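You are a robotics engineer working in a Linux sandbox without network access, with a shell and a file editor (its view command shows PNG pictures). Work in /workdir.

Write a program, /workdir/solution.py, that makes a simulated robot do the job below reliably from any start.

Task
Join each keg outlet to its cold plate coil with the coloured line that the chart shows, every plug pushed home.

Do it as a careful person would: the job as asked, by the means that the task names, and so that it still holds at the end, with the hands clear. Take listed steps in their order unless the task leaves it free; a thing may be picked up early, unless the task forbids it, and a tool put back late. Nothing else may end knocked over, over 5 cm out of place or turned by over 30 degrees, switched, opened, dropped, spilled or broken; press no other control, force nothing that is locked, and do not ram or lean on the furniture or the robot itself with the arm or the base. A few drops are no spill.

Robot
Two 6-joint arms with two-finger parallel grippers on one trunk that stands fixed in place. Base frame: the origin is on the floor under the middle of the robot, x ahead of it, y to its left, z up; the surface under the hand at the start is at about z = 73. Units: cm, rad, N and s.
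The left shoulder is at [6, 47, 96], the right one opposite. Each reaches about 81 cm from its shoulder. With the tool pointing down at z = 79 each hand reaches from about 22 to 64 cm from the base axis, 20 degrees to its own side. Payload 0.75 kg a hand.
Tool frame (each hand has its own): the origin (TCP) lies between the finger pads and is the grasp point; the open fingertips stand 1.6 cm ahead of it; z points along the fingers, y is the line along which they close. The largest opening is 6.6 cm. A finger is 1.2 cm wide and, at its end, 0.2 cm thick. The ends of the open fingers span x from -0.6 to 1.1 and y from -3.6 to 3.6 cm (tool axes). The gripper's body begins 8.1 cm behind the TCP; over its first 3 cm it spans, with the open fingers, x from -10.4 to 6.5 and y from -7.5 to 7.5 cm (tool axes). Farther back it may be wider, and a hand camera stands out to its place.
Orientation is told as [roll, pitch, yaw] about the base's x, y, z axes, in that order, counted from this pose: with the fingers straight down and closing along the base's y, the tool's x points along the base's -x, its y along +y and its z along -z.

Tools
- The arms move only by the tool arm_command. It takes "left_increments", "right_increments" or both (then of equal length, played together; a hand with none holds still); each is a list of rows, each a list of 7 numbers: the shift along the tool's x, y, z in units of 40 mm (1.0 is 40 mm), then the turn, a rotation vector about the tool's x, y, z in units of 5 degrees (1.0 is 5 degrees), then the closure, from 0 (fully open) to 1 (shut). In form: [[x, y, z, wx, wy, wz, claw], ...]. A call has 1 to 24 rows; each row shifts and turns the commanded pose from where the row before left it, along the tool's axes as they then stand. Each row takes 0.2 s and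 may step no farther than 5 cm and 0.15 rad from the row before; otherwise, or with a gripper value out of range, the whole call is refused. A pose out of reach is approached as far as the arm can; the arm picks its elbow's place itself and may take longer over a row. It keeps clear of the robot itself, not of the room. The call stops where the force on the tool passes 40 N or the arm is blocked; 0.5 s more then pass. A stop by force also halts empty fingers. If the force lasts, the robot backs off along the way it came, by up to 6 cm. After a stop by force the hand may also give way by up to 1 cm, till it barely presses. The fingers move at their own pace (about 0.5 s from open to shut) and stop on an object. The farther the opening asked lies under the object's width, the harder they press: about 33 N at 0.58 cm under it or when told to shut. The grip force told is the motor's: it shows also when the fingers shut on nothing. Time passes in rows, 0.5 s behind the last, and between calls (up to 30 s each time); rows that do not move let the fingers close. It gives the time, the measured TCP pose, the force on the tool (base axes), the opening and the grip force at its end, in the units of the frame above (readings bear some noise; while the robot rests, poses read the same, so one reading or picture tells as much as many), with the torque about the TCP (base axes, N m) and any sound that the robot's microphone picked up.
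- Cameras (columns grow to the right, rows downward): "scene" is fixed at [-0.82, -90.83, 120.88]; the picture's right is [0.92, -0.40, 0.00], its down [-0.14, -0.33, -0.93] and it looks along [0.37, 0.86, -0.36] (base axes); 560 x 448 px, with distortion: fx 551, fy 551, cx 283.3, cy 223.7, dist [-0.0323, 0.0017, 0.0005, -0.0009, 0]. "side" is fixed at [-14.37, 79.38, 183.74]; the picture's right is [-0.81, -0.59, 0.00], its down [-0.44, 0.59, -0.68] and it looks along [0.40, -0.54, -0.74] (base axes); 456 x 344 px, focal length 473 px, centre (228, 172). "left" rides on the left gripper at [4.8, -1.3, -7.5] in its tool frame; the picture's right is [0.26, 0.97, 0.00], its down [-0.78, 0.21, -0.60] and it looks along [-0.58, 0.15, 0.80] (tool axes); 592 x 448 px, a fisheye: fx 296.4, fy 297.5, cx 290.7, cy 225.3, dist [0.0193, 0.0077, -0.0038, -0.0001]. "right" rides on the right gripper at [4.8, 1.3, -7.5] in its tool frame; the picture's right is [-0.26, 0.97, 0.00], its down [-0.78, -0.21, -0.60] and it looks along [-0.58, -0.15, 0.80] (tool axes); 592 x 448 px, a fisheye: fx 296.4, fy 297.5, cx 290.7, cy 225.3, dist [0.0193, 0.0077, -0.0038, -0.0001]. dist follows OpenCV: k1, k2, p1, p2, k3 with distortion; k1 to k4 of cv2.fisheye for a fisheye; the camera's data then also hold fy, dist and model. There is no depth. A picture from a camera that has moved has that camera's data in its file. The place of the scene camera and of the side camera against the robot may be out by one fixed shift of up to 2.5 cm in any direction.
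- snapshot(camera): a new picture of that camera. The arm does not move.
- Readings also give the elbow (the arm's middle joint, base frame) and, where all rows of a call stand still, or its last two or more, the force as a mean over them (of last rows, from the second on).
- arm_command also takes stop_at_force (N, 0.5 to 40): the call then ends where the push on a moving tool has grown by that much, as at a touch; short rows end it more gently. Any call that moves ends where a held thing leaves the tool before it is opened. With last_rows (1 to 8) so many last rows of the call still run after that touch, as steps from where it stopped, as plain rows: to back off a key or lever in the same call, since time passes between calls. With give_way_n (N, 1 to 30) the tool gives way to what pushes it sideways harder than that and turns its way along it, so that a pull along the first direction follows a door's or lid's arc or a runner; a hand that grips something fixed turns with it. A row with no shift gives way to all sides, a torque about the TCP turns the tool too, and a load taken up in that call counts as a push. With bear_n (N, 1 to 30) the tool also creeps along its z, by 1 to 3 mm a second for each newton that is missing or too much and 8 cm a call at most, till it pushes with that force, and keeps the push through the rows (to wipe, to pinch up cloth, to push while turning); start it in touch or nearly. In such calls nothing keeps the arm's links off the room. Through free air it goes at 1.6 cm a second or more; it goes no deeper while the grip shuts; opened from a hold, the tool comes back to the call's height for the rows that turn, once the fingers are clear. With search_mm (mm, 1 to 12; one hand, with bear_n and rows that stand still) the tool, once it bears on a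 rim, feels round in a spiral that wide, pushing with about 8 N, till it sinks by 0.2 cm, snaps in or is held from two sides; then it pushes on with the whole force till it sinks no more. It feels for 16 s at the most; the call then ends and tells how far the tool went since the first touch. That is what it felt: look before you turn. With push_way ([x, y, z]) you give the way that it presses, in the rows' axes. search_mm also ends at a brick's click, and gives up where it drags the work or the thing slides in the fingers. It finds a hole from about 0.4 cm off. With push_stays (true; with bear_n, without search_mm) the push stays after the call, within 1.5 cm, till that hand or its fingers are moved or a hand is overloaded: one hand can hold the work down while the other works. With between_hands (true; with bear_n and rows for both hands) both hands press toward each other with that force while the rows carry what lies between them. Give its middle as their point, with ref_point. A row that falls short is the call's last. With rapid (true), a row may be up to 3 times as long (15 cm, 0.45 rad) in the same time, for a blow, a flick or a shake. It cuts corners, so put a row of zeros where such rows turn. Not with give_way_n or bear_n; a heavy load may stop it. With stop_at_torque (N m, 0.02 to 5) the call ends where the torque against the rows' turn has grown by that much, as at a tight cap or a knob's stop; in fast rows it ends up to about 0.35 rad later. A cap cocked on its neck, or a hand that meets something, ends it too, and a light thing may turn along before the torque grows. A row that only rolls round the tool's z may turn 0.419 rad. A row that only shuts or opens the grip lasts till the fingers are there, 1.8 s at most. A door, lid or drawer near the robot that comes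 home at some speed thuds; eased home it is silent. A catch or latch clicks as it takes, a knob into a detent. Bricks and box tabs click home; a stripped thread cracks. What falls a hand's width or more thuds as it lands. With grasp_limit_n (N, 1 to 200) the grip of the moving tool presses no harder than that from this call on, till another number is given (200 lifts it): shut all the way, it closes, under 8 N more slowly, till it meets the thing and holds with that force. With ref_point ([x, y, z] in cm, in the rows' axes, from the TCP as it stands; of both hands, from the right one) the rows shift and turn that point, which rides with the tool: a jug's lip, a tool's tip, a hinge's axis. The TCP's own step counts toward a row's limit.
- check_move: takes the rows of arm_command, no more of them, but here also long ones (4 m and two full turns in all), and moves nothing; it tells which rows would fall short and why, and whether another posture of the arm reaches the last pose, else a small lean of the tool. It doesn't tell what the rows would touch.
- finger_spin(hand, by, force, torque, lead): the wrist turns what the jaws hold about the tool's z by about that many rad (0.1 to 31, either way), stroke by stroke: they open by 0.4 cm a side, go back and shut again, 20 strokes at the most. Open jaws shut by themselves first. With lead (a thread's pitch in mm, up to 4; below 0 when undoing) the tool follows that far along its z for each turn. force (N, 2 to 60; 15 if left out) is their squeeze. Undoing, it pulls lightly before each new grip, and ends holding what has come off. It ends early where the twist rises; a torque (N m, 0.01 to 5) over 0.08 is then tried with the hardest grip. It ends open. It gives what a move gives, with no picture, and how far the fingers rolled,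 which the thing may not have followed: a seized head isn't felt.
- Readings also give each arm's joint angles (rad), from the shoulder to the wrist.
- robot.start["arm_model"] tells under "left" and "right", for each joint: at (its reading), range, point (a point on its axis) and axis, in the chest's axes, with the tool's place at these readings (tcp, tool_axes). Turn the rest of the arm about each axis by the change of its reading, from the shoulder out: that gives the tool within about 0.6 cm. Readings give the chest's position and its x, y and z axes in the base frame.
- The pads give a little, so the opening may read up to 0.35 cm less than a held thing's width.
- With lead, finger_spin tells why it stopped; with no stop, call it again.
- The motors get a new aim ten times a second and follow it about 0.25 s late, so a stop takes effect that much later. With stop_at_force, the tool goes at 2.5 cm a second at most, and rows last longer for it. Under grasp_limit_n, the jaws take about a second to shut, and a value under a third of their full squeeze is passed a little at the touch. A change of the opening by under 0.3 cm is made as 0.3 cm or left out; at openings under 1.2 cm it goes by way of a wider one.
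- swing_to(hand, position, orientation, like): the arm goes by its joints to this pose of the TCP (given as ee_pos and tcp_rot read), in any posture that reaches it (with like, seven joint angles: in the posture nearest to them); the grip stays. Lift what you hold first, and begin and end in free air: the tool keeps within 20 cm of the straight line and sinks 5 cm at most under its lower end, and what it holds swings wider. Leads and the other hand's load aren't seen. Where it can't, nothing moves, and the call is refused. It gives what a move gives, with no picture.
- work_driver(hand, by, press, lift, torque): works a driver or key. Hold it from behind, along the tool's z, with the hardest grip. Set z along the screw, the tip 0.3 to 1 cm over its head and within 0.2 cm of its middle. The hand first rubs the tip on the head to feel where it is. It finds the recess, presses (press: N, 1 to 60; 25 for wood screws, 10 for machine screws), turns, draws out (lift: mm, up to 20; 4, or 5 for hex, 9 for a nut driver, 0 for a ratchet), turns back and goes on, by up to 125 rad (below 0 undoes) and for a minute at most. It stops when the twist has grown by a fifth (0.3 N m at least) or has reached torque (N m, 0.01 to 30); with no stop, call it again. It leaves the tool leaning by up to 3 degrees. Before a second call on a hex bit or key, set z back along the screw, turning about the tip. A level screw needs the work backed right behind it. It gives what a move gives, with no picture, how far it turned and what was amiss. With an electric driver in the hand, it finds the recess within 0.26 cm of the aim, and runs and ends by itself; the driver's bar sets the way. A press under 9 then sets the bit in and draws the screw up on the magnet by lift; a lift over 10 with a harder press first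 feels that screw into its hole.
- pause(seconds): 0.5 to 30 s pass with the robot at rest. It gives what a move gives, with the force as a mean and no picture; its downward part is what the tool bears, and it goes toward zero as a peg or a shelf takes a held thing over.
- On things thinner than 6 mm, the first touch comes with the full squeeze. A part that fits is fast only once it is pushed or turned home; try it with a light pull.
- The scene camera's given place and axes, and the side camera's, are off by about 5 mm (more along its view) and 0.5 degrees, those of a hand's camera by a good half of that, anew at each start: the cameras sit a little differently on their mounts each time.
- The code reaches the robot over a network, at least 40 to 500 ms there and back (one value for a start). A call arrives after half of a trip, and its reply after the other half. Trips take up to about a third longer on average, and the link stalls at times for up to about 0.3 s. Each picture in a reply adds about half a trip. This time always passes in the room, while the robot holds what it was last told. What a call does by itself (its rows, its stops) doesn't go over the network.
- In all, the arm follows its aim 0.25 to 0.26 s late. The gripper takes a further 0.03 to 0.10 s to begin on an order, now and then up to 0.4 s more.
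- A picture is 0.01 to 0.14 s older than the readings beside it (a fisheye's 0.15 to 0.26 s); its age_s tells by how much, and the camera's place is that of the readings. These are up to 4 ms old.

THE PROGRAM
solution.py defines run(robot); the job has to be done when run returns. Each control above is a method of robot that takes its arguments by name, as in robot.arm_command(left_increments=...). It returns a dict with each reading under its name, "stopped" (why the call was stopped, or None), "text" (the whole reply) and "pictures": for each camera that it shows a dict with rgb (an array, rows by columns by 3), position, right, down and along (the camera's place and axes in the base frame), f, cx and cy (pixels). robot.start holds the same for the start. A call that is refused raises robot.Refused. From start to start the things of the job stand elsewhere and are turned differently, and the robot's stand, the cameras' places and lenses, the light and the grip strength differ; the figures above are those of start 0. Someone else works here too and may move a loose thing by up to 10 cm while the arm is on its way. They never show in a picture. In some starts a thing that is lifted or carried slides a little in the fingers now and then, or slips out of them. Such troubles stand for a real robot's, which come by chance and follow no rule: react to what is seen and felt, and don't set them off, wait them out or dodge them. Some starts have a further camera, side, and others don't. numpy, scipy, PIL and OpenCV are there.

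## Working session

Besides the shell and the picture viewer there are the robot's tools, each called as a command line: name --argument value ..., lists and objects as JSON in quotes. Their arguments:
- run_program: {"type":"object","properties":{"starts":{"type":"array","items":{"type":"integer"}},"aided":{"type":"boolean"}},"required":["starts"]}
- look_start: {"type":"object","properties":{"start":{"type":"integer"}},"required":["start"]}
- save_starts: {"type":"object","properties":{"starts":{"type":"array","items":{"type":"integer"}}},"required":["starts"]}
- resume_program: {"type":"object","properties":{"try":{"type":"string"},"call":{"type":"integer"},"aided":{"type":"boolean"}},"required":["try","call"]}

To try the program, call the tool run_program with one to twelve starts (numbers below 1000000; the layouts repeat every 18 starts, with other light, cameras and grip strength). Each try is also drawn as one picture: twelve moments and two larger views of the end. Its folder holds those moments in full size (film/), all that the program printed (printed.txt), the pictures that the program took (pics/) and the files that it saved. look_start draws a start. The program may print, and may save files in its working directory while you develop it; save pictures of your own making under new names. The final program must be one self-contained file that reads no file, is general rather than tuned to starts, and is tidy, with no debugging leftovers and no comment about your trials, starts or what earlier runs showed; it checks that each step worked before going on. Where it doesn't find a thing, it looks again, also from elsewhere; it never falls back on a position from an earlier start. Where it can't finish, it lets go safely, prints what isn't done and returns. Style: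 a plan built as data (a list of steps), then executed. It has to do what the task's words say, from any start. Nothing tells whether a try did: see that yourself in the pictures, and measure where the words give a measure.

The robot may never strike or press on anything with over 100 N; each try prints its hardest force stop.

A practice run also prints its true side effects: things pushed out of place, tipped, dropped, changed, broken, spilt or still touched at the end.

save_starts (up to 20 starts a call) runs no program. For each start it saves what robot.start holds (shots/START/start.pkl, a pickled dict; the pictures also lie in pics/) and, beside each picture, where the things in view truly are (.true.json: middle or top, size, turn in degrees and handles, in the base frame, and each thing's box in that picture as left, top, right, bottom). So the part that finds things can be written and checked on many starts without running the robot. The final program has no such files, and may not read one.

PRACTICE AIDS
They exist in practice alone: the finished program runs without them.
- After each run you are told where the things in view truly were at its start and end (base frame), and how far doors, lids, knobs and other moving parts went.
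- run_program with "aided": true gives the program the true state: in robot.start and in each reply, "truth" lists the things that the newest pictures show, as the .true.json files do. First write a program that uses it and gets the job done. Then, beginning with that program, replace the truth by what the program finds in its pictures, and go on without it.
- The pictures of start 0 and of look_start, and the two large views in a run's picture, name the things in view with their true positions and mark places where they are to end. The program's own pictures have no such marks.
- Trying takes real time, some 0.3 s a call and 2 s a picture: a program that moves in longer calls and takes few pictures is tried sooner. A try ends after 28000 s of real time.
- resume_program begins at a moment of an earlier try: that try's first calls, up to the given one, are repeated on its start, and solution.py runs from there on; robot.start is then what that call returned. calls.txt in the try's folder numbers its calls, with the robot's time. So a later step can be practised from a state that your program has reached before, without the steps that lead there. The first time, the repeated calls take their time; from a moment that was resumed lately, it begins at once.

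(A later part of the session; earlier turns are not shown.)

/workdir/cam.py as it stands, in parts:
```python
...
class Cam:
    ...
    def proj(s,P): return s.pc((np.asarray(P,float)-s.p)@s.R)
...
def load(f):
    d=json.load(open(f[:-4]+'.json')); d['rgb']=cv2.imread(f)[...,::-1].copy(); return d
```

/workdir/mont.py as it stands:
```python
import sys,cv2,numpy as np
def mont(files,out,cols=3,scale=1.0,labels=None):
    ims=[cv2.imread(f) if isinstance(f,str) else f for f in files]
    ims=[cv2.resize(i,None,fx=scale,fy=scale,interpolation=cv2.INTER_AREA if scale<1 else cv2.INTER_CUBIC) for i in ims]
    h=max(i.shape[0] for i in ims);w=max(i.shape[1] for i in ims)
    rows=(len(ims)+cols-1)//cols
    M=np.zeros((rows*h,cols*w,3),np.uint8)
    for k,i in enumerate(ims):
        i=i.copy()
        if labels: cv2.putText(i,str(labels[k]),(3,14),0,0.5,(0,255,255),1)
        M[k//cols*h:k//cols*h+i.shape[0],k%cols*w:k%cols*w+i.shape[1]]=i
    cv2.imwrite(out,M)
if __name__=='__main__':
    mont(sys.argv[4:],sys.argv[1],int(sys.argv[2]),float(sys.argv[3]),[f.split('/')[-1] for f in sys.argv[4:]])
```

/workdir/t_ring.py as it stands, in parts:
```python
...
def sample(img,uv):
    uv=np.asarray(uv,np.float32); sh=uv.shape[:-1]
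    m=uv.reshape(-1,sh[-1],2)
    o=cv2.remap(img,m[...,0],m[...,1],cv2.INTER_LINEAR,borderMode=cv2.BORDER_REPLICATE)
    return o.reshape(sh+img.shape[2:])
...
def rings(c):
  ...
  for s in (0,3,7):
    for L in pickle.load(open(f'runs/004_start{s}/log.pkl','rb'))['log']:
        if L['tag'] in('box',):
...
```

View /workdir/v/a.png

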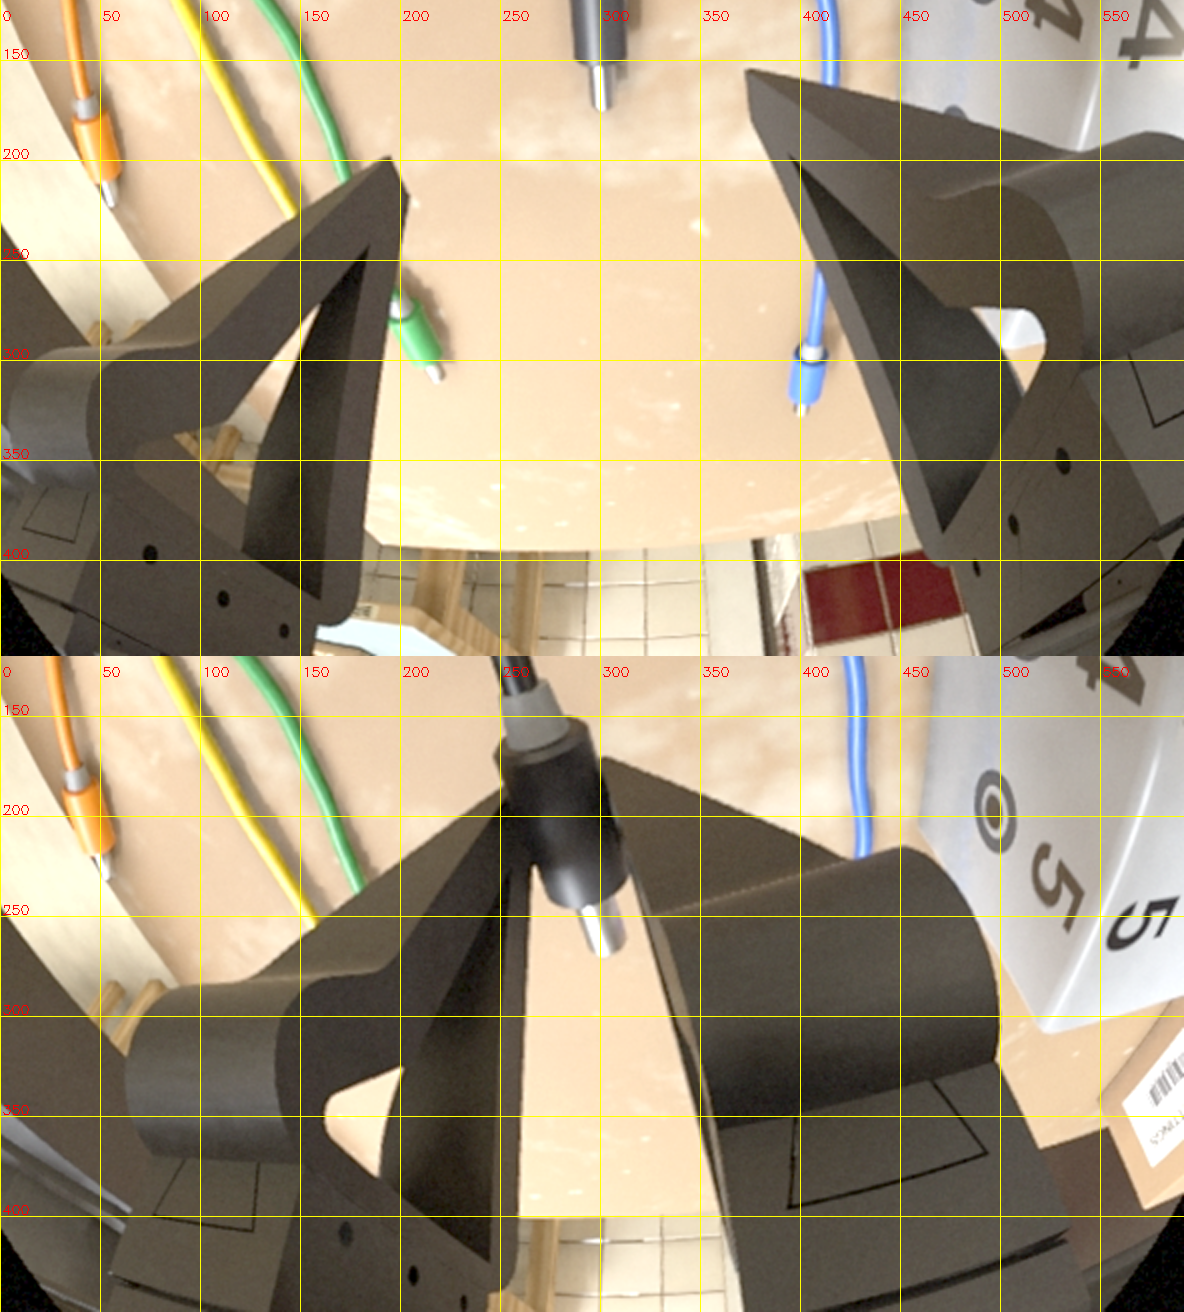

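```bash
cd /workdir; cat > t_fing.py <<'E'
from cam import *
from scipy.optimize import least_squares
d=load('runs/002_start0/pics/030_right.png'); d.update(position=[4.8,1.3,-7.5],right=[-0.26, 0.97, 0.00],down=[-0.78, -0.21, -0.60],along=[-0.58, -0.15, 0.80])
import pickle
s=pickle.load(open('shots/0/start.pkl','rb'))
for h in('left','right'):
  R=Rot.from_euler('xyz',s[h+'_tcp_rot']).as_matrix()@np.diag([-1,1,-1.]); c=Cam(s['pictures'][h]); print((c.p-s[h+'_ee_pos'])@R); print((R.T@c.R).T)
c.p=(c.p-s[h+'_ee_pos'])@R; c.R=R.T@c.R
O={'tip+':[(-1,6.61,194,198),(1,6.61,373,154.5),(1,1.43,301,171)],'tip-':[(-1,6.61,204,217),(1,6.61,375,180)],
'crease in':[(-1,6.61,97,291),(1,6.61,461,219),(-1,1.43,190,277),(1,1.43,323,251)],'crease out':[(1,6.61,540,195),(-1,1.43,125,281),(1,1.43,430,221)],
'kn in':[(-1,6.61,44,325),(-1,1.43,137,320),(1,6.61,538,270)],'kn out':[(-1,6.61,3,335),(-1,1.43,62,335),(1,1.43,495,280)],'base':[(-1,6.61,175,425),(1,6.61,465,400),(-1,1.43,255,430)]}
for k,o in O.items():
    r=least_squares(lambda p:np.concatenate([c.proj([p[0],s*(w/2+p[1]),p[2]])-(u,v) for s,w,u,v in o]),[0,0,0]); print(k,r.x,r.fun.round(1))
E
python3 t_fing.py
```

```text
[ 4.7   -1.159 -7.508]
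[[ 0.256  0.967  0.001]
 [-0.777  0.206 -0.595]
 [-0.576  0.152  0.803]]
[ 4.86   1.305 -7.463]
[[-0.255  0.967  0.001]
 [-0.776 -0.204 -0.597]
 [-0.577 -0.153  0.802]]
tip+ [ 0.803 -0.245  0.915] [ 3.2 -1.1  5.7 -0.6 -2.8  0.3]
tip- [ 0.518 -0.655 -0.077] [ 0.2  0.8 -0.2 -0.8]
crease in [ 1.832  0.281 -4.084] [ 2.1 -0.9 17.3 -2.2 14.5 -3.8 -1.1  0.2]
crease out [ 1.691  2.135 -3.758] [ 8.1 -1.8  8.4 -1.7 -0.   0.1]
kn in [ 2.381  0.41  -5.578] [ -0.3   7.5  16.7   9.1  10.1 -18.1]
kn out [ 2.441  2.118 -5.733] [-3.7  0.6  3.6  3.2  0.  -2.7]
base [-2.183  0.454 -5.582] [-0.3  2.5  9.3 -5.1 10.7  0.3]
```

```bash
cd /workdir; cat > t_plug.py <<'E'
from cam import *
from t_ring import sample
import pickle
from scipy.optimize import least_squares
from mont import mont
def unit(v): v=np.asarray(v,float); return v/np.linalg.norm(v,axis=-1,keepdims=True)
def table_colour(c):
    im=c.rgb[::3,::3].reshape(-1,3).astype(np.float32)+1
    a=np.log(im[:,0]/im[:,1]); b=np.log(im[:,2]/im[:,1])
    m=(a>0.14)&(a<0.42)&(b>-0.52)&(b<-0.18)&(im[:,1]>55)
    return np.median(im[m],0)
def classes(c):
    tab=table_colour(c)
    q=np.log((cv2.GaussianBlur(c.rgb.astype(np.float32),(0,0),0.7)+8)/(tab+8))
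    a=q[...,0]-q[...,1]; b=q[...,2]-q[...,1]; L=q.mean(-1)
    warm=-b+0.35*np.abs(a)
    M={'green':(a<-0.5)&(b<0.25),'blue':(b>0.55)&(a<-0.33),
       'yellow':(b<-0.27)&(a<0.04)&(a>-0.45)&(q[...,1]>-0.35),
       'orange':(a-b>0.42)&(a>=0.04)&(q[...,0]>-0.3),
       'black':(L<-0.35)&(b>0.04)&(b<0.55)&(a>-0.45)&(a<0.02)}
    M['grey']=(L>=-0.35)&(b>0.13)&(b<0.55)&(a>-0.45)&(a<-0.08)
    return M
PAL=dict(green=(0,200,0),blue=(255,0,0),yellow=(0,255,255),orange=(0,128,255),black=(0,0,0),grey=(255,255,255))
def show(c):
    M=classes(c); o=np.full(c.rgb.shape,128,np.uint8)
    for k,m in M.items(): o[m]=PAL[k]
    return o
if __name__=='__main__':
    ims=[]
    for i in range(18):
        h=('left','right')[i%2]; c=Cam(load(f'shots/{i}/pics/000_{h}.png')); ims.append(show(c)[:230])
    mont(ims,'v/a.png',3,1,list(range(18)))
E
python3 t_plug.py
python3 -c "
from cam import *
import pickle
for i in range(0,18,4):
 s=pickle.load(open(f'shots/{i}/start.pkl','rb'))
 for h in('left','right'):
  R=Rot.from_euler('xyz',s[h+'_tcp_rot']).as_matrix()@np.diag([-1,1,-1.]); c=Cam(s['pictures'][h]); print((c.p-s[h+'_ee_pos'])@R,(R.T@c.R).T[2],end='   ')
 print()
"
```

```text
[ 4.7   -1.159 -7.508] [-0.576  0.152  0.803]   [ 4.86   1.305 -7.463] [-0.577 -0.153  0.802]   
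[ 4.678 -1.319 -7.507] [-0.575  0.154  0.803]   [ 4.823  1.284 -7.459] [-0.575 -0.152  0.804]   
[ 4.699 -1.152 -7.49 ] [-0.576  0.154  0.802]   [ 4.873  1.289 -7.465] [-0.577 -0.153  0.802]   
[ 4.914 -1.135 -7.48 ] [-0.577  0.152  0.802]   [ 4.878  1.255 -7.422] [-0.579 -0.153  0.801]   
[ 4.719 -1.359 -7.5  ] [-0.577  0.153  0.802]   [ 4.847  1.282 -7.429] [-0.577 -0.154  0.802]   
```

View /workdir/v/a.png

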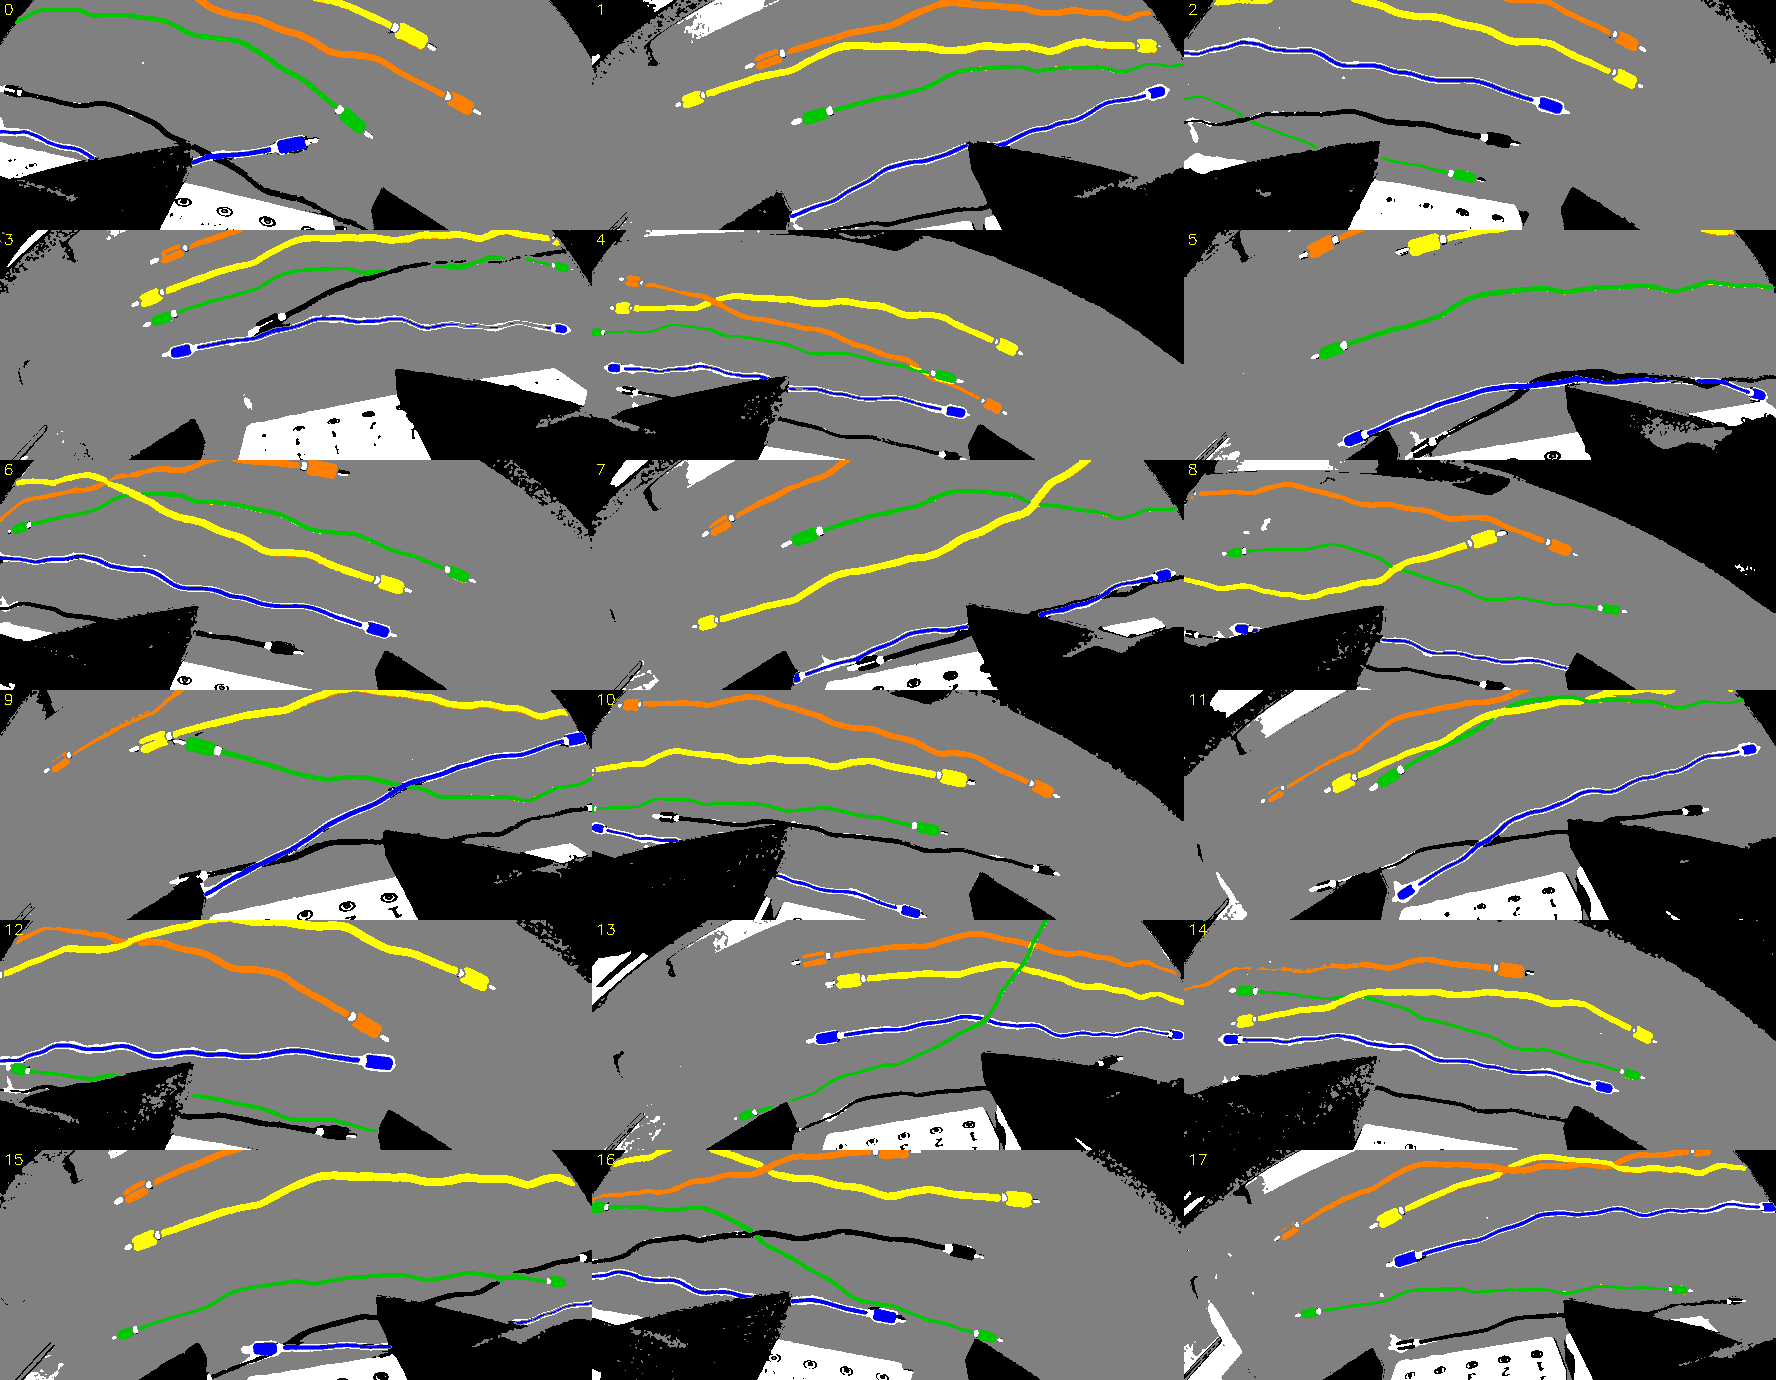

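```bash
cd /workdir; cat >> t_plug.py <<'E'

SHAPE=dict(s0=-2.7,s1=-1.9,s2=1.2,s3=2.7,c0=0.42,c1=0.55,rp=0.3,rb=0.8,fil=0.08)
def outline(eye,centre,axis,S=SHAPE):
    parts=[(S['s0'],S['c0'],S['s1'],S['c1']),(S['s1'],S['rb'],S['s2'],S['rb']),(S['s2'],S['rp'],S['s3'],S['rp'])]
    D=eye-centre; Da=D@axis; u=D-Da*axis; Dp=np.linalg.norm(u); u=u/Dp; w=np.cross(axis,u)
    out=[]
    for k,(sa,ra,sb,rb) in enumerate(parts):
        sl=(rb-ra)/(sb-sa); ph=np.arccos(np.clip((ra+sl*(Da-sa))/Dp,-1,1))
        n=(4,12,5)[k]
        for f in (np.arange(n)+1)/(n+1):
            for sg in(-1,1): out.append((sa+f*(sb-sa),ra+f*(rb-ra),sg*ph,0,k))
        for s,r,o in((sa,ra,-1),(sb,rb,1)):
            root=(k==0 and o==1) or (k==2 and o==-1)
            fil=0 if root or k==0 else S['fil']*(1 if k==1 else 0.6)
            near=root or (Da-s)*o<0
            for f in np.linspace(-.75,.75,(5,11,5)[k]):
                out.append((s-o*fil*0.3,r-fil*0.3,f*ph if near else np.pi+f*(np.pi-ph),1,k))
    s,r,ph,rim,k=np.array(out).T
    return s,r,ph,rim,k,u,w,parts
def fit_plug(c,img,centre,axis,reach=(5,3,2,2),S=SHAPE,free_shape=False,zfix=None):
    for R in reach:
        s,r,ph,rim,k,u,w,parts=outline(c.p,centre,axis,S)
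        er=np.cos(ph)[:,None]*u+np.sin(ph)[:,None]*w; P=centre+s[:,None]*axis+r[:,None]*er
        T=np.where(rim[:,None]>0,np.cross(axis,er),axis)
        Q=P[:,None]+unit(c.p-P)[:,None]*np.arange(.1,3.5,.1)[:,None]-centre
        qs=Q@axis; qr=np.linalg.norm(Q-qs[...,None]*axis,axis=-1)
        hid=np.zeros(len(P),bool)
        for j,(sa,ra,sb,rb) in enumerate(parts+[(S['s0']-1.5,.32,S['s0'],.32)]):
            hid|=((qs>sa-.05)&(qs<sb+.05)&(qr<ra+(rb-ra)*(qs-sa)/(sb-sa)+.03)).any(1)&(k!=j)&~((rim>0)&(k!=1)&(abs(s-(S['s1']+S['s2'])/2)<2)&(j==1)&~((qs>sa+.05)&(qs<sb-.05)&(qr<ra)).any(1))
        keep=~hid
        uv=c.proj(P); t=unit(c.proj(P+.02*T)-uv); n=np.stack([-t[:,1],t[:,0]],1)
        o=np.arange(-R-1,R+1.01,.25)
        prof=sample(img,uv[:,None]+n[:,None]*o[:,None])
        g=np.linalg.norm(prof[:,4:]-prof[:,:-4],axis=-1); oo=o[2:-2]
        gw=g*np.exp(-.5*(oo/(R*.9))**2); pk=np.zeros_like(g,bool); pk[:,1:-1]=(g[:,1:-1]>=g[:,2:])&(g[:,1:-1]>=g[:,:-2])
        j=np.argmax(gw*pk,1); i=np.arange(len(j)); keep&=pk[i,j]&(uv[:,1]>3)
        win=np.clip(g-0.7*g[i,j][:,None],0,None)*(abs(oo-oo[j][:,None])<1.3)
        off=(win*oo).sum(1)/(win.sum(1)+1e-9); st=g[i,j]
        wt=np.clip(st/12,0,1)*keep; tgt=uv+n*off[:,None]
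        keys=['s1','s2','c0','c1','rp','s0'] if free_shape else []
        def model(x):
            Rr=Rot.from_rotvec(x[3]*u+x[4]*w).as_matrix()
            if keys:
                S2=dict(S,**{kk:S[kk]+x[5+m] for m,kk in enumerate(keys)}); s2,r2,*_=outline(c.p,centre,axis,S2)
                return centre+x[:3]+(s2[:,None]*axis+r2[:,None]*er)@Rr.T
            return centre+x[:3]+(P-centre)@Rr.T
        def res(x):
            e=((c.proj(model(x))-tgt)*n).sum(1)*wt
            pr=[x[3]*2,x[4]*2] if zfix is None else [(centre[2]+x[2]-zfix)*5,(Rot.from_rotvec(x[3]*u+x[4]*w).apply(axis))[2]*10]
            return np.r_[e,pr,x[5:]*.1]
        sol=least_squares(res,np.zeros(5+len(keys)),loss='cauchy',f_scale=max(.4,R/5),max_nfev=12); x=sol.x
        centre=centre+x[:3]; axis=Rot.from_rotvec(x[3]*u+x[4]*w).apply(axis)
        if keys: S=dict(S,**{kk:S[kk]+x[5+m] for m,kk in enumerate(keys)})
    e=sol.fun[:len(P)]
    return dict(centre=centre,axis=axis,q=float(((abs(e)<.8)&(wt>.5)).sum()/(~hid).sum()),uv=c.proj(P[~hid]),tgt=tgt[keep],S=S)
def edge_image(c):
    f=cv2.GaussianBlur(c.rgb.astype(np.float32),(0,0),0.7)
    return np.dstack([f[...,0]-f[...,1],f[...,2]-f[...,1],f.mean(2)*0.6])
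def find_plugs(c,colours=('green','blue','yellow','orange','black')):
    M=classes(c); out=[]
    X,Y=np.meshgrid(np.arange(14,64,.2),np.arange(-62,62,.2),indexing='ij'); G=np.stack([X,Y,X*0+73.8],-1); uv=c.proj(G)
    ok=(uv[...,0]>3)&(uv[...,0]<588)&(uv[...,1]>3)&(uv[...,1]<440)
    grey=cv2.GaussianBlur(M['grey'].astype(np.float32),(0,0),.7)
    for col in colours:
        m=cv2.GaussianBlur(M[col].astype(np.float32),(0,0),.7); top=sample(m,uv)*ok
        b=cv2.GaussianBlur(top,(0,0),3.5)-cv2.GaussianBlur(top,(0,0),10)*.6
        pk=np.argwhere((b==cv2.dilate(b,np.ones((11,11))))&(b>.3)); pk=sorted(pk,key=lambda p:-b[tuple(p)])[:25]
        for i,j in pk:
            A,Sx,Tx=[v.ravel() for v in np.meshgrid(np.radians(np.arange(0,360,8)),np.arange(-.6,1.3,.3),(-.3,0,.3))]
            ax=np.stack([np.cos(A),np.sin(A),A*0],1); C=G[i,j]+Sx[:,None]*ax+Tx[:,None]*np.cross(ax,[0,0,1])
            side=unit(np.cross(ax,c.p-C)); up=np.cross(side,ax)
            def at(img,ss,tt,h=0):
                s,t=[v.ravel() for v in np.meshgrid(ss,tt)]
                return sample(img,c.proj(C[:,None]+s[:,None]*ax[:,None]+t[:,None]*side[:,None]+h*up[:,None])).mean(1)
            body=at(m,(-1.4,-.9,-.4,.1,.7),(-.5,0,.5),.3); clear=1-at(m,(-1.4,-.4,.6),(-1.2,1.2)); front=1-at(m,(2.3,2.9),(-.6,.6))*.5-at(m,(3.3,3.8),(0,))*.5
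            collar=at(grey,(-2.4,-2.2),(-.15,.15),.4); cord=at(m,(-3.2,-3.6),(-.1,.1),.2)
            sc=body*clear*front*(.4+.6*collar)*(.5+.5*cord); k=sc.argmax()
            if sc[k]>.25 and all(np.linalg.norm(C[k]-o[2])>2 or o[0]!=col for o in out): out.append((col,float(sc[k]),C[k],ax[k]))
    return out
E
cat > t2.py <<'E'
from t_plug import *
import time
ims=[];Ss=[]
for s in (0,3,7):
    for L in pickle.load(open(f'runs/004_start{s}/log.pkl','rb'))['log']:
        if not L['tag'].startswith('hover'): continue
        c=Cam(L['pic']); t0=time.time(); F=find_plugs(c); E=edge_image(c); h=L['h']
        R=Rot.from_euler('xyz',L['r'][h+'_tcp_rot']).as_matrix()@np.diag([-1,1,-1.])
        print(s,h,(c.p-L['r'][h+'_ee_pos'])@R,[(f[0][:2],round(f[1],2),round(min(np.linalg.norm(f[2]-t['centre']) for t in L['truth'] if t['name']==f[0]+' line plug'),1).item()) for f in F],round(time.time()-t0,1))
        for col,sc,C,a in F:
            if np.linalg.norm(C[:2]-L['r'][h+'_ee_pos'][:2])<3:
                f=fit_plug(c,E,C,a); f=fit_plug(c,E,f['centre'],f['axis'],reach=(2,2,2),free_shape=True); Ss.append(list(f['S'].values()))
                u,v=c.proj(f['centre']).astype(int); im=cv2.resize(np.pad(c.rgb[...,::-1],((60,60),(60,60),(0,0)))[v:v+120,u+25:u+95],None,fx=3,fy=3,interpolation=cv2.INTER_CUBIC)
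                for p in f['uv']: cv2.circle(im,tuple(((p-(u-35,v-60)+.5)*3).astype(int)),1,(255,0,255),-1)
                ims.append(im)
mont(ims,'v/a.png',8,1); print(list(SHAPE)); print(np.percentile(Ss,[20,50,80],axis=0))
E
python3 t2.py
```

```text
0 left [ 4.729 -1.416 -7.501] [('gr', 1.0, 0.9), ('ye', 0.94, 0.9), ('bl', 0.27, 21.9), ('bl', 0.41, 40.6)] 0.1
0 left [ 4.76  -1.366 -7.51 ] [('ye', 0.4, 0.3), ('or', 0.99, 0.9), ('bl', 0.91, 0.6), ('bl', 0.27, 17.5)] 0.1
0 left [ 4.765 -1.464 -7.523] [('gr', 0.99, 0.8), ('bl', 0.4, 0.7), ('ye', 0.97, 0.7), ('or', 0.72, 1.3), ('bl', 0.26, 12.8), ('bl', 0.26, 20.7)] 0.1
0 left [ 4.748 -1.428 -7.511] [('gr', 0.61, 1.0), ('bl', 0.92, 0.9), ('bl', 0.26, 42.2), ('bl', 0.26, 19.9), ('bl', 0.26, 14.1)] 0.1
0 right [ 4.83   1.234 -7.478] [('bl', 0.9, 2.3), ('bl', 0.28, 2.7), ('or', 1.0, 0.3), ('bl', 0.9, 1.3), ('bl', 0.27, 20.7), ('bl', 0.38, 32.0)] 0.1
0 right [ 4.825  1.311 -7.453] [('gr', 1.0, 0.9), ('bl', 0.97, 2.1), ('ye', 1.0, 0.8), ('or', 0.4, 1.5), ('bl', 0.25, 33.4), ('bl', 0.31, 29.0), ('bl', 0.29, 32.8)] 0.1
0 right [ 4.812  1.279 -7.452] [('gr', 0.99, 0.7), ('bl', 0.92, 2.0), ('ye', 1.0, 0.7), ('or', 0.4, 1.3), ('bl', 0.26, 23.2)] 0.1
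0 right [ 4.812  1.309 -7.458] [('or', 0.96, 2.1), ('or', 0.29, 6.7), ('bl', 0.29, 8.9), ('bl', 0.37, 16.2), ('bl', 0.64, 14.9), ('bl', 0.3, 19.8), ('bl', 0.95, 0.7)] 0.1
3 left [ 4.855 -1.384 -7.473] [('bl', 0.3, 2.4), ('ye', 0.4, 1.6), ('or', 0.94, 1.4), ('bl', 0.39, 21.4), ('bl', 0.27, 4.8), ('bl', 0.29, 25.6)] 0.1
3 left [ 4.957 -1.466 -7.461] [('gr', 1.0, 1.7), ('bl', 1.0, 1.8), ('ye', 0.98, 1.7), ('or', 0.96, 2.0), ('bl', 0.37, 27.7), ('bl', 0.3, 11.9)] 0.1
3 left [ 4.873 -1.414 -7.479] [('or', 0.4, 1.8), ('bl', 0.27, 5.5), ('bl', 1.0, 1.3), ('bl', 0.35, 7.9)] 0.1
3 left [ 4.916 -1.467 -7.524] [('gr', 1.0, 1.7), ('bl', 1.0, 1.6), ('ye', 0.93, 1.7), ('ye', 0.48, 6.3), ('or', 0.99, 2.1), ('bl', 0.26, 10.6), ('bl', 0.25, 9.2), ('bl', 0.34, 28.3)] 0.1
3 right [ 4.816  1.29  -7.424] [('gr', 0.75, 0.2), ('bl', 0.94, 0.3), ('ye', 0.26, 3.7), ('or', 0.96, 0.1), ('bl', 0.32, 19.8), ('bl', 0.26, 17.4)] 0.1
3 right [ 4.867  1.326 -7.44 ] [('gr', 0.85, 0.6), ('bl', 0.85, 0.7), ('ye', 0.97, 0.3), ('ye', 0.41, 4.8), ('or', 1.0, 0.5), ('bl', 0.3, 20.1)] 0.1
3 right [ 4.902  1.351 -7.433] [('gr', 0.89, 0.7), ('bl', 1.0, 0.6), ('ye', 0.98, 0.5), ('or', 0.94, 0.5), ('bl', 0.26, 18.0)] 0.1
3 right [ 4.853  1.344 -7.474] [('gr', 0.94, 0.2), ('bl', 1.0, 0.4), ('ye', 0.93, 0.6), ('or', 0.89, 1.0), ('bl', 0.26, 18.9)] 0.1
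7 left [ 4.848 -1.368 -7.467] [('bl', 0.5, 2.5), ('or', 1.0, 0.8), ('bl', 0.26, 20.2), ('bl', 0.29, 5.8)] 0.1
7 left [ 5.    -1.441 -7.48 ] [('bl', 0.3, 11.4), ('ye', 1.0, 1.0), ('ye', 0.42, 5.7), ('or', 0.97, 0.7), ('bl', 0.29, 39.5), ('bl', 0.27, 24.2), ('bl', 0.26, 30.6)] 0.1
7 left [ 4.886 -1.369 -7.535] [('gr', 0.87, 0.9), ('or', 0.5, 1.4), ('bl', 1.0, 1.7), ('bl', 0.27, 9.5)] 0.1
7 left [ 4.965 -1.464 -7.512] [('bl', 0.93, 0.9), ('ye', 0.68, 2.5), ('or', 0.79, 1.9), ('or', 0.33, 6.3), ('bl', 0.26, 7.9), ('bl', 0.92, 0.8), ('bl', 0.32, 16.0)] 0.1
7 right [ 4.843  1.275 -7.463] [('bl', 0.84, 1.9), ('bl', 0.37, 4.6), ('or', 0.97, 0.6), ('bl', 0.27, 32.9), ('bl', 0.25, 39.8)] 0.1
7 right [ 4.919  1.342 -7.459] [('gr', 1.0, 0.4), ('or', 0.38, 0.5), ('bl', 0.63, 1.6), ('bl', 0.29, 29.7), ('bl', 0.32, 18.5), ('bl', 0.35, 7.6), ('bl', 0.29, 32.8)] 0.1
7 right [ 4.844  1.297 -7.444] [('ye', 1.0, 0.5), ('or', 0.99, 0.8), ('bl', 0.27, 37.3), ('bl', 0.26, 31.1), ('bl', 0.28, 29.4)] 0.1
7 right [ 4.893  1.385 -7.455] [('gr', 0.94, 1.0), ('bl', 0.96, 0.4), ('or', 0.75, 1.5), ('or', 0.27, 4.9), ('bl', 0.36, 13.2), ('bl', 0.28, 17.2), ('bl', 0.25, 31.4)] 0.1
['s0', 's1', 's2', 's3', 'c0', 'c1', 'rp', 'rb', 'fil']
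[[-2.769 -1.952  1.096  2.7    0.391  0.465  0.22   0.8    0.08 ]
 [-2.713 -1.902  1.122  2.7    0.402  0.477  0.229  0.8    0.08 ]
 [-2.648 -1.85   1.166  2.7    0.412  0.493  0.247  0.8    0.08 ]]
```

View /workdir/v/a.png

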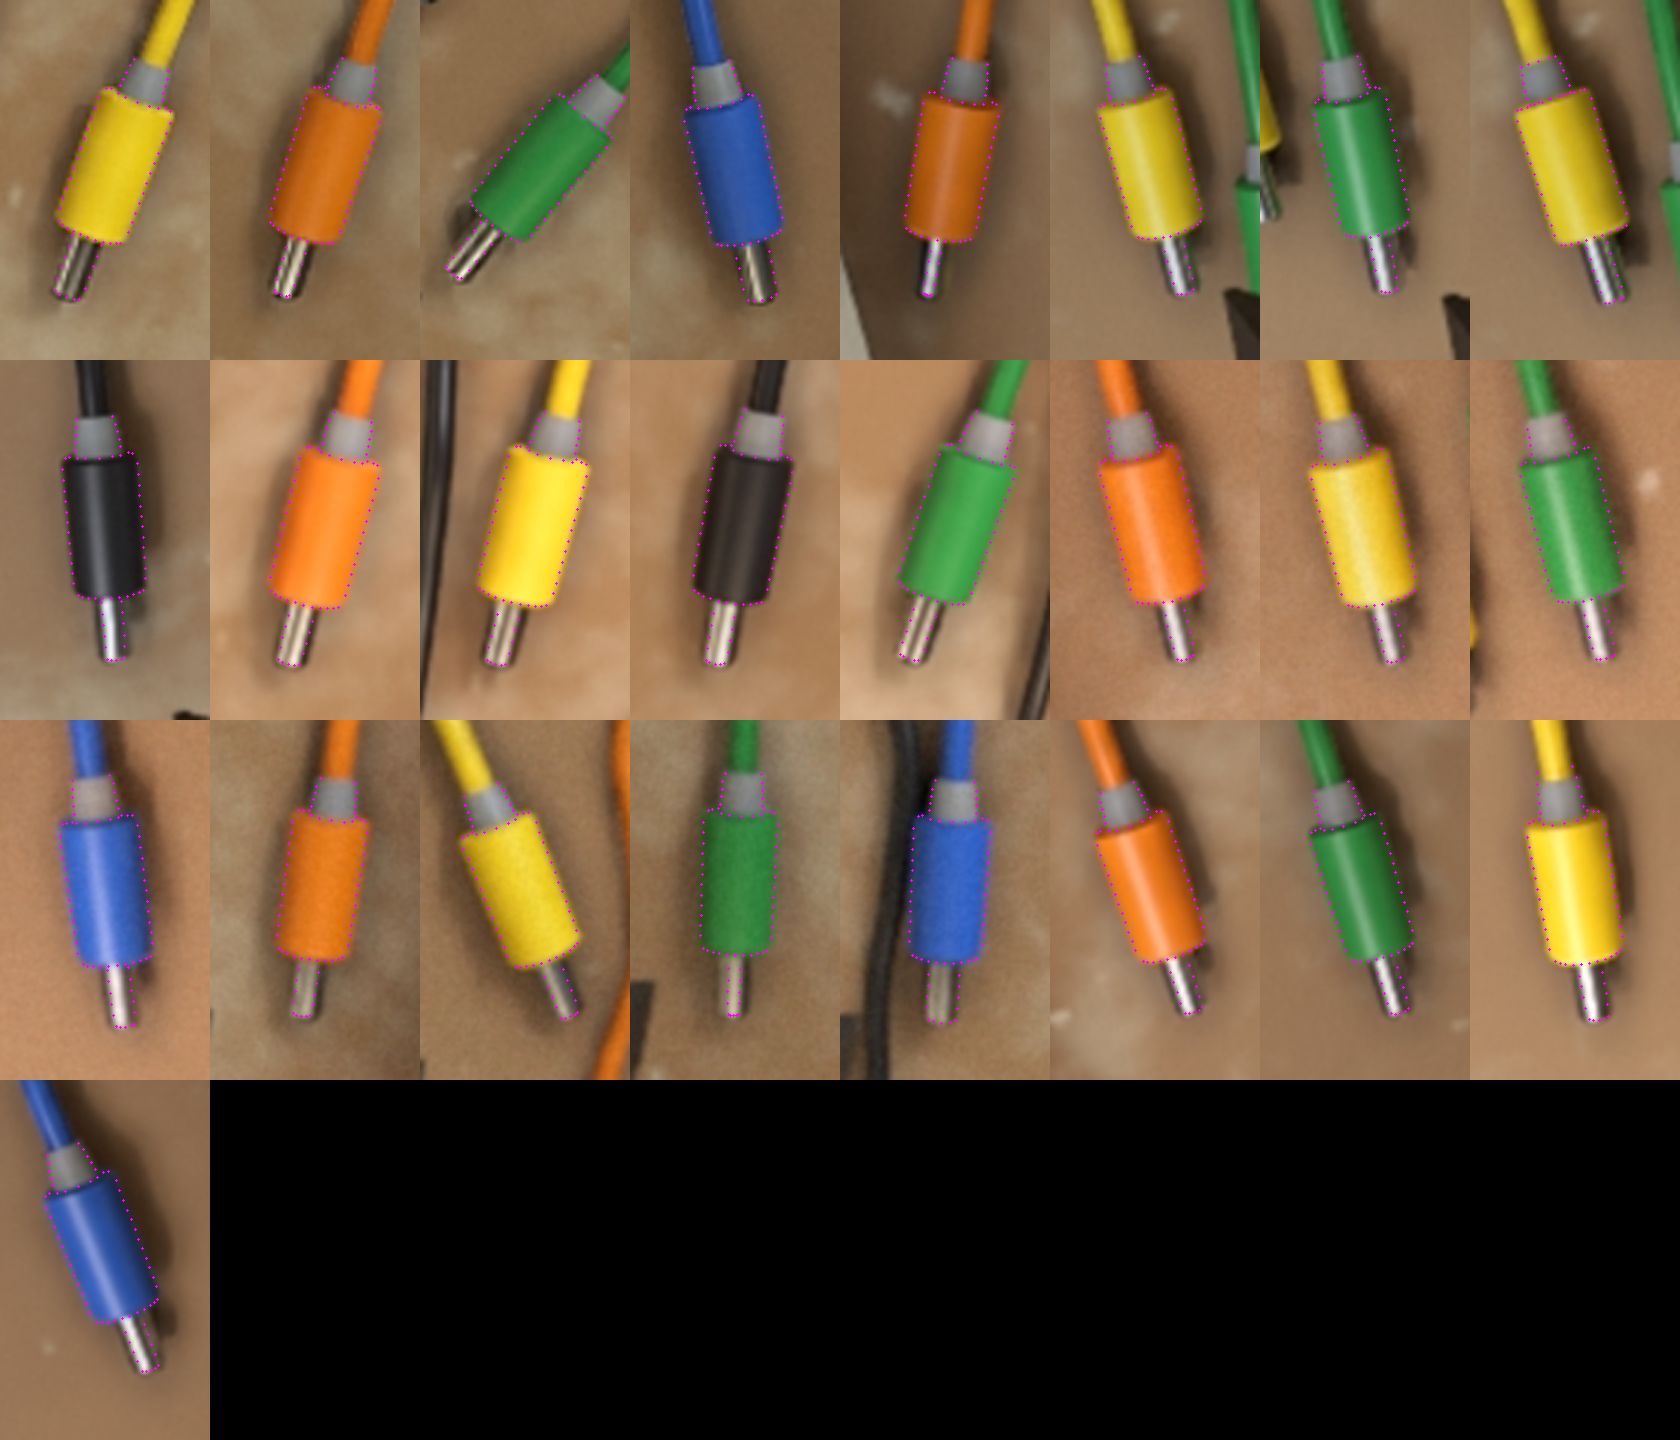

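```bash
cd /workdir; sed -i "s/^SHAPE=.*/SHAPE=dict(s0=-2.7,s1=-1.9,s2=1.1,s3=2.7,c0=0.40,c1=0.48,rp=0.29,rb=0.8,fil=0.08)/" t_plug.py; cat > t3.py <<'E'
from t_plug import *
from t_ring import rings
import copy
for s in (0,3,7):
    D=pickle.load(open(f'runs/004_start{s}/log.pkl','rb')); obs=[]
    for L in D['log']:
        c=Cam(L['pic']); E=edge_image(c); o=[]
        for col,sc,C,a in find_plugs(c):
            if sc<.6: continue
            T=min((np.array(t['centre']) for t in L['truth'] if t['name']==col+' line plug'),key=lambda t:np.linalg.norm(t-C))
            if np.linalg.norm(T-C)>5: continue
            f=fit_plug(c,E,C,a,reach=(3,2,2),zfix=73.8)
            if f['q']>.5: o.append((T,c.proj(f['centre'])))
        rg=[c.proj(p) for p,v in rings(c)[0] if v>.78 or (v>.63 and L['tag']=='box' and p[2]<77.6 and p[2]>72 and s==3)]
        obs.append((L,c,o,rg))
    def socks(b): # x,y,yaw,z,spacing,gap
        t=np.r_[b[5]/2+b[4]*np.arange(4,-1,-1),-b[5]/2-b[4]*np.arange(5)]
        return np.stack([b[0]-t*np.sin(b[2]),b[1]+t*np.cos(b[2]),t*0+b[3]],1)
    def cam(c,x):
        c=copy.copy(c); c.p=c.p+x[:3]; c.R=Rot.from_rotvec(x[3:]).as_matrix()@c.R; return c
    def res(x,use):
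        S=socks(x[:6]); r=[]
        for k,(L,c,o,rg) in enumerate(obs):
            xx=x[6+6*k:12+6*k]; cc=cam(c,xx); r+=[xx[:3]*.3,xx[3:]*3]
            for T,uv in o: r.append((cc.proj(T)-uv)*.7)
            U=cc.proj(S)
            for uv in rg: d=U-uv; r.append(d[np.linalg.norm(d,axis=1).argmin()]*use)
        return np.concatenate(r)
    x=np.zeros(6+6*len(obs)); x[:6]=[54,{0:-6,3:-5,7:2.5}[s],0,77.5,5,9]
    x=least_squares(res,x,args=(0,)).x
    x=least_squares(res,x,args=(.05,),loss='soft_l1').x
    sol=least_squares(res,x,args=(1,),loss='soft_l1'); x=sol.x; print('box',x[:6],'rms',np.median(abs(sol.fun)))
    for k,(L,c,o,rg) in enumerate(obs):
        if len(o)+len(rg)<3: continue
        h=L['h']; xx=x[6+6*k:12+6*k]; cc=cam(c,xx); R=Rot.from_euler('xyz',L['r'][h+'_tcp_rot']).as_matrix()@np.diag([-1,1,-1.])
        tcp=cc.p+cc.R@c.R.T@(L['r'][h+'_ee_pos']-c.p)
        print(h[0],L['tag'][:6].ljust(6),len(o),len(rg),'tcp err',(tcp-L['r'][h+'_ee_pos']).round(2),'rot w',np.degrees(xx[3:]).round(1),'tool',np.degrees(R.T@xx[3:]).round(1),'j',np.array(L['r'][h+'_joint angles'])[[0,4,6]].round(1))
E
python3 t3.py
```

```text
box [2116.429 -260.411 -366.154 -749.382 -821.124   92.967] rms 0.45427597957587573
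l over   6 7 tcp err [  1.38 -38.89  13.15] rot w [35.1  9.3 16.3] tool [-38.2   9.2  -6.7] j [ 0.9 -0.2  0.9]
l over90 4 1 tcp err [-3.39  0.89 -0.5 ] rot w [-5.1 -5.4 -0.5] tool [5.5 5.  0.5] j [0.6 0.  2.2]
l box    1 7 tcp err [15.17 25.27 -2.87] rot w [-65.3  10.5  53.3] tool [  7.8  10.5 -84. ] j [ 1.  -1.   1.7]
l box0   3 4 tcp err [1.22 0.83 0.1 ] rot w [-5.8  5.3  0.3] tool [ 5.8  5.3 -0.4] j [ 0.8 -0.   0.7]
l hover  3 1 tcp err [ 0.68  2.47 -0.58] rot w [-14.7   7.5   2.6] tool [-7.5 14.7 -2.7] j [0.6 0.  2.2]
r over   4 7 tcp err [10.08 15.11 -8.6 ] rot w [-28.9  14.1 -12.9] tool [31.3 14.   5.5] j [ 0.9 -0.2  0.9]
r over90 4 2 tcp err [-16.5    1.7   -5.64] rot w [ -8.8 -30.5  13.7] tool [-30.4  -9.  -13.9] j [0.6 0.  2.2]
r box    1 8 tcp err [ 12.18  -3.09 -15.53] rot w [-27.7  -7.5 -23.3] tool [35.9 -8.2 -3.1] j [ 1.  -1.   1.7]
r box0   5 3 tcp err [ 1.06 -0.66 -0.15] rot w [1.4 6.  4.1] tool [-1.4  6.  -4. ] j [0.7 0.  0.7]
r hover  3 0 tcp err [ 0.36 -0.15  0.14] rot w [-0.   1.2  3.4] tool [ 1.2 -0.  -3.4] j [0.9 0.  2.4]
r hover  3 0 tcp err [0.06 1.04 0.34] rot w [-0.8  2.2  3.4] tool [ 2.2 -0.8 -3.4] j [0.4 0.  1.9]
r hover  3 0 tcp err [0.16 0.79 0.15] rot w [-0.7  2.   3.5] tool [ 2.  -0.7 -3.4] j [0.3 0.  1.8]
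box [ 268.926  -45.369 -714.437  200.134  385.066  -94.813] rms 0.2378405899428415
l over   4 3 tcp err [-2.65  1.79 -2.04] rot w [-2.6 -1.  12.9] tool [ -0.7  -1.  -13.1] j [ 0.9 -0.2  0.9]
l over90 5 0 tcp err [-0.03  0.59 -0.35] rot w [ 3.   3.4 -2.2] tool [-3.4 -3.   2.2] j [0.6 0.  2.2]
l box    0 5 tcp err [-1.94  3.75  5.22] rot w [-36.1 -50.7  18. ] tool [ 13.6 -50.5 -38.3] j [ 1.  -1.   1.7]
l box0   3 5 tcp err [-1.04 -0.27 -2.19] rot w [10.7 -2.9 -0.4] tool [-10.8  -2.8   0.5] j [ 0.7 -0.   0.7]
l hover  4 0 tcp err [-0.06  1.22 -0.25] rot w [ 2.5  3.2 -2.3] tool [-3.2 -2.5  2.3] j [0.8 0.  2.4]
l hover  4 0 tcp err [-0.06  1.2  -0.34] rot w [ 1.6  3.6 -2.3] tool [-3.6 -1.6  2.2] j [0.7 0.  2.3]
r over   4 8 tcp err [-22.23   6.39 -25.44] rot w [-22.9 -60.7   6.1] tool [ 20.7 -60.7 -11.6] j [ 0.9 -0.2  0.9]
r over90 5 3 tcp err [-25.62 -10.92  -8.49] rot w [ 19.1 -59.3   5.7] tool [-59.4  18.7  -5.4] j [ 0.6 -0.   2.2]
r box    0 9 tcp err [-5.68  4.99 -5.55] rot w [21.3 32.2 23.8] tool [-31.2  32.8  -1.6] j [ 1.  -1.   1.7]
r box0   3 0 tcp err [ 0.11 -0.13 -0.05] rot w [ 0.7 -2.5  0.3] tool [-0.7 -2.5 -0.3] j [ 0.7 -0.   0.7]
r hover  3 0 tcp err [-0.09  0.15 -0.57] rot w [-1.4 -0.7  0.8] tool [-0.7 -1.4 -0.8] j [0.6 0.  2.1]
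r hover  4 0 tcp err [-0.34 -0.34 -0.67] rot w [ 0.  -1.1  0.7] tool [-1.1  0.  -0.7] j [0.3 0.  1.9]
r hover  3 0 tcp err [-0.23 -0.28 -0.62] rot w [-1.  -0.   0.3] tool [-0.  -1.  -0.3] j [0.3 0.  1.9]
r hover  4 0 tcp err [-0.57 -0.33 -0.59] rot w [-0.4 -1.8  0.8] tool [-1.8 -0.4 -0.9] j [0.3 0.  1.8]
box [ 474.532 -264.17   260.779 -447.121 -139.316 -370.473] rms 0.14838189789130024
l over   5 5 tcp err [1.69 1.17 0.55] rot w [-1.2  7.4 -5. ] tool [2.5 7.4 4.5] j [ 0.9 -0.2  0.9]
l over90 5 3 tcp err [-7.65  0.73 -1.22] rot w [ -2.2 -11.   -6.9] tool [11.1  2.1  6.8] j [ 0.6 -0.   2.2]
l box    2 9 tcp err [3.61 0.63 1.63] rot w [ 1.6 14.1 -1. ] tool [-0.5 14.1  1.9] j [ 1.  -1.   1.7]
l box0   2 3 tcp err [-1.6   0.39  2.02] rot w [-3.6 -0.8 -4.9] tool [ 3.7 -0.8  4.9] j [ 0.7 -0.   0.7]
l hover  3 0 tcp err [-0.54  0.3  -0.16] rot w [-2.1  2.  -3.8] tool [-2.   2.1  3.8] j [0.3 0.  1.9]
r over   4 8 tcp err [2.64 8.04 2.18] rot w [-9.4  2.6 -6.4] tool [10.7  2.5  3.9] j [ 0.9 -0.2  0.9]
r over90 4 0 tcp err [0.13 0.25 0.24] rot w [-1.4 -2.6 -0.7] tool [-2.6 -1.5  0.6] j [0.6 0.  2.2]
r box    1 7 tcp err [ 4.39  0.35 -0.3 ] rot w [-0.3 10.5  1.8] tool [-0.9 10.5 -1.5] j [ 1.  -1.   1.7]
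r hover  3 0 tcp err [ 0.08 -0.03 -0.04] rot w [-1.  -1.1 -0.2] tool [-1.1 -1.   0.2] j [0.4 0.  2. ]
```

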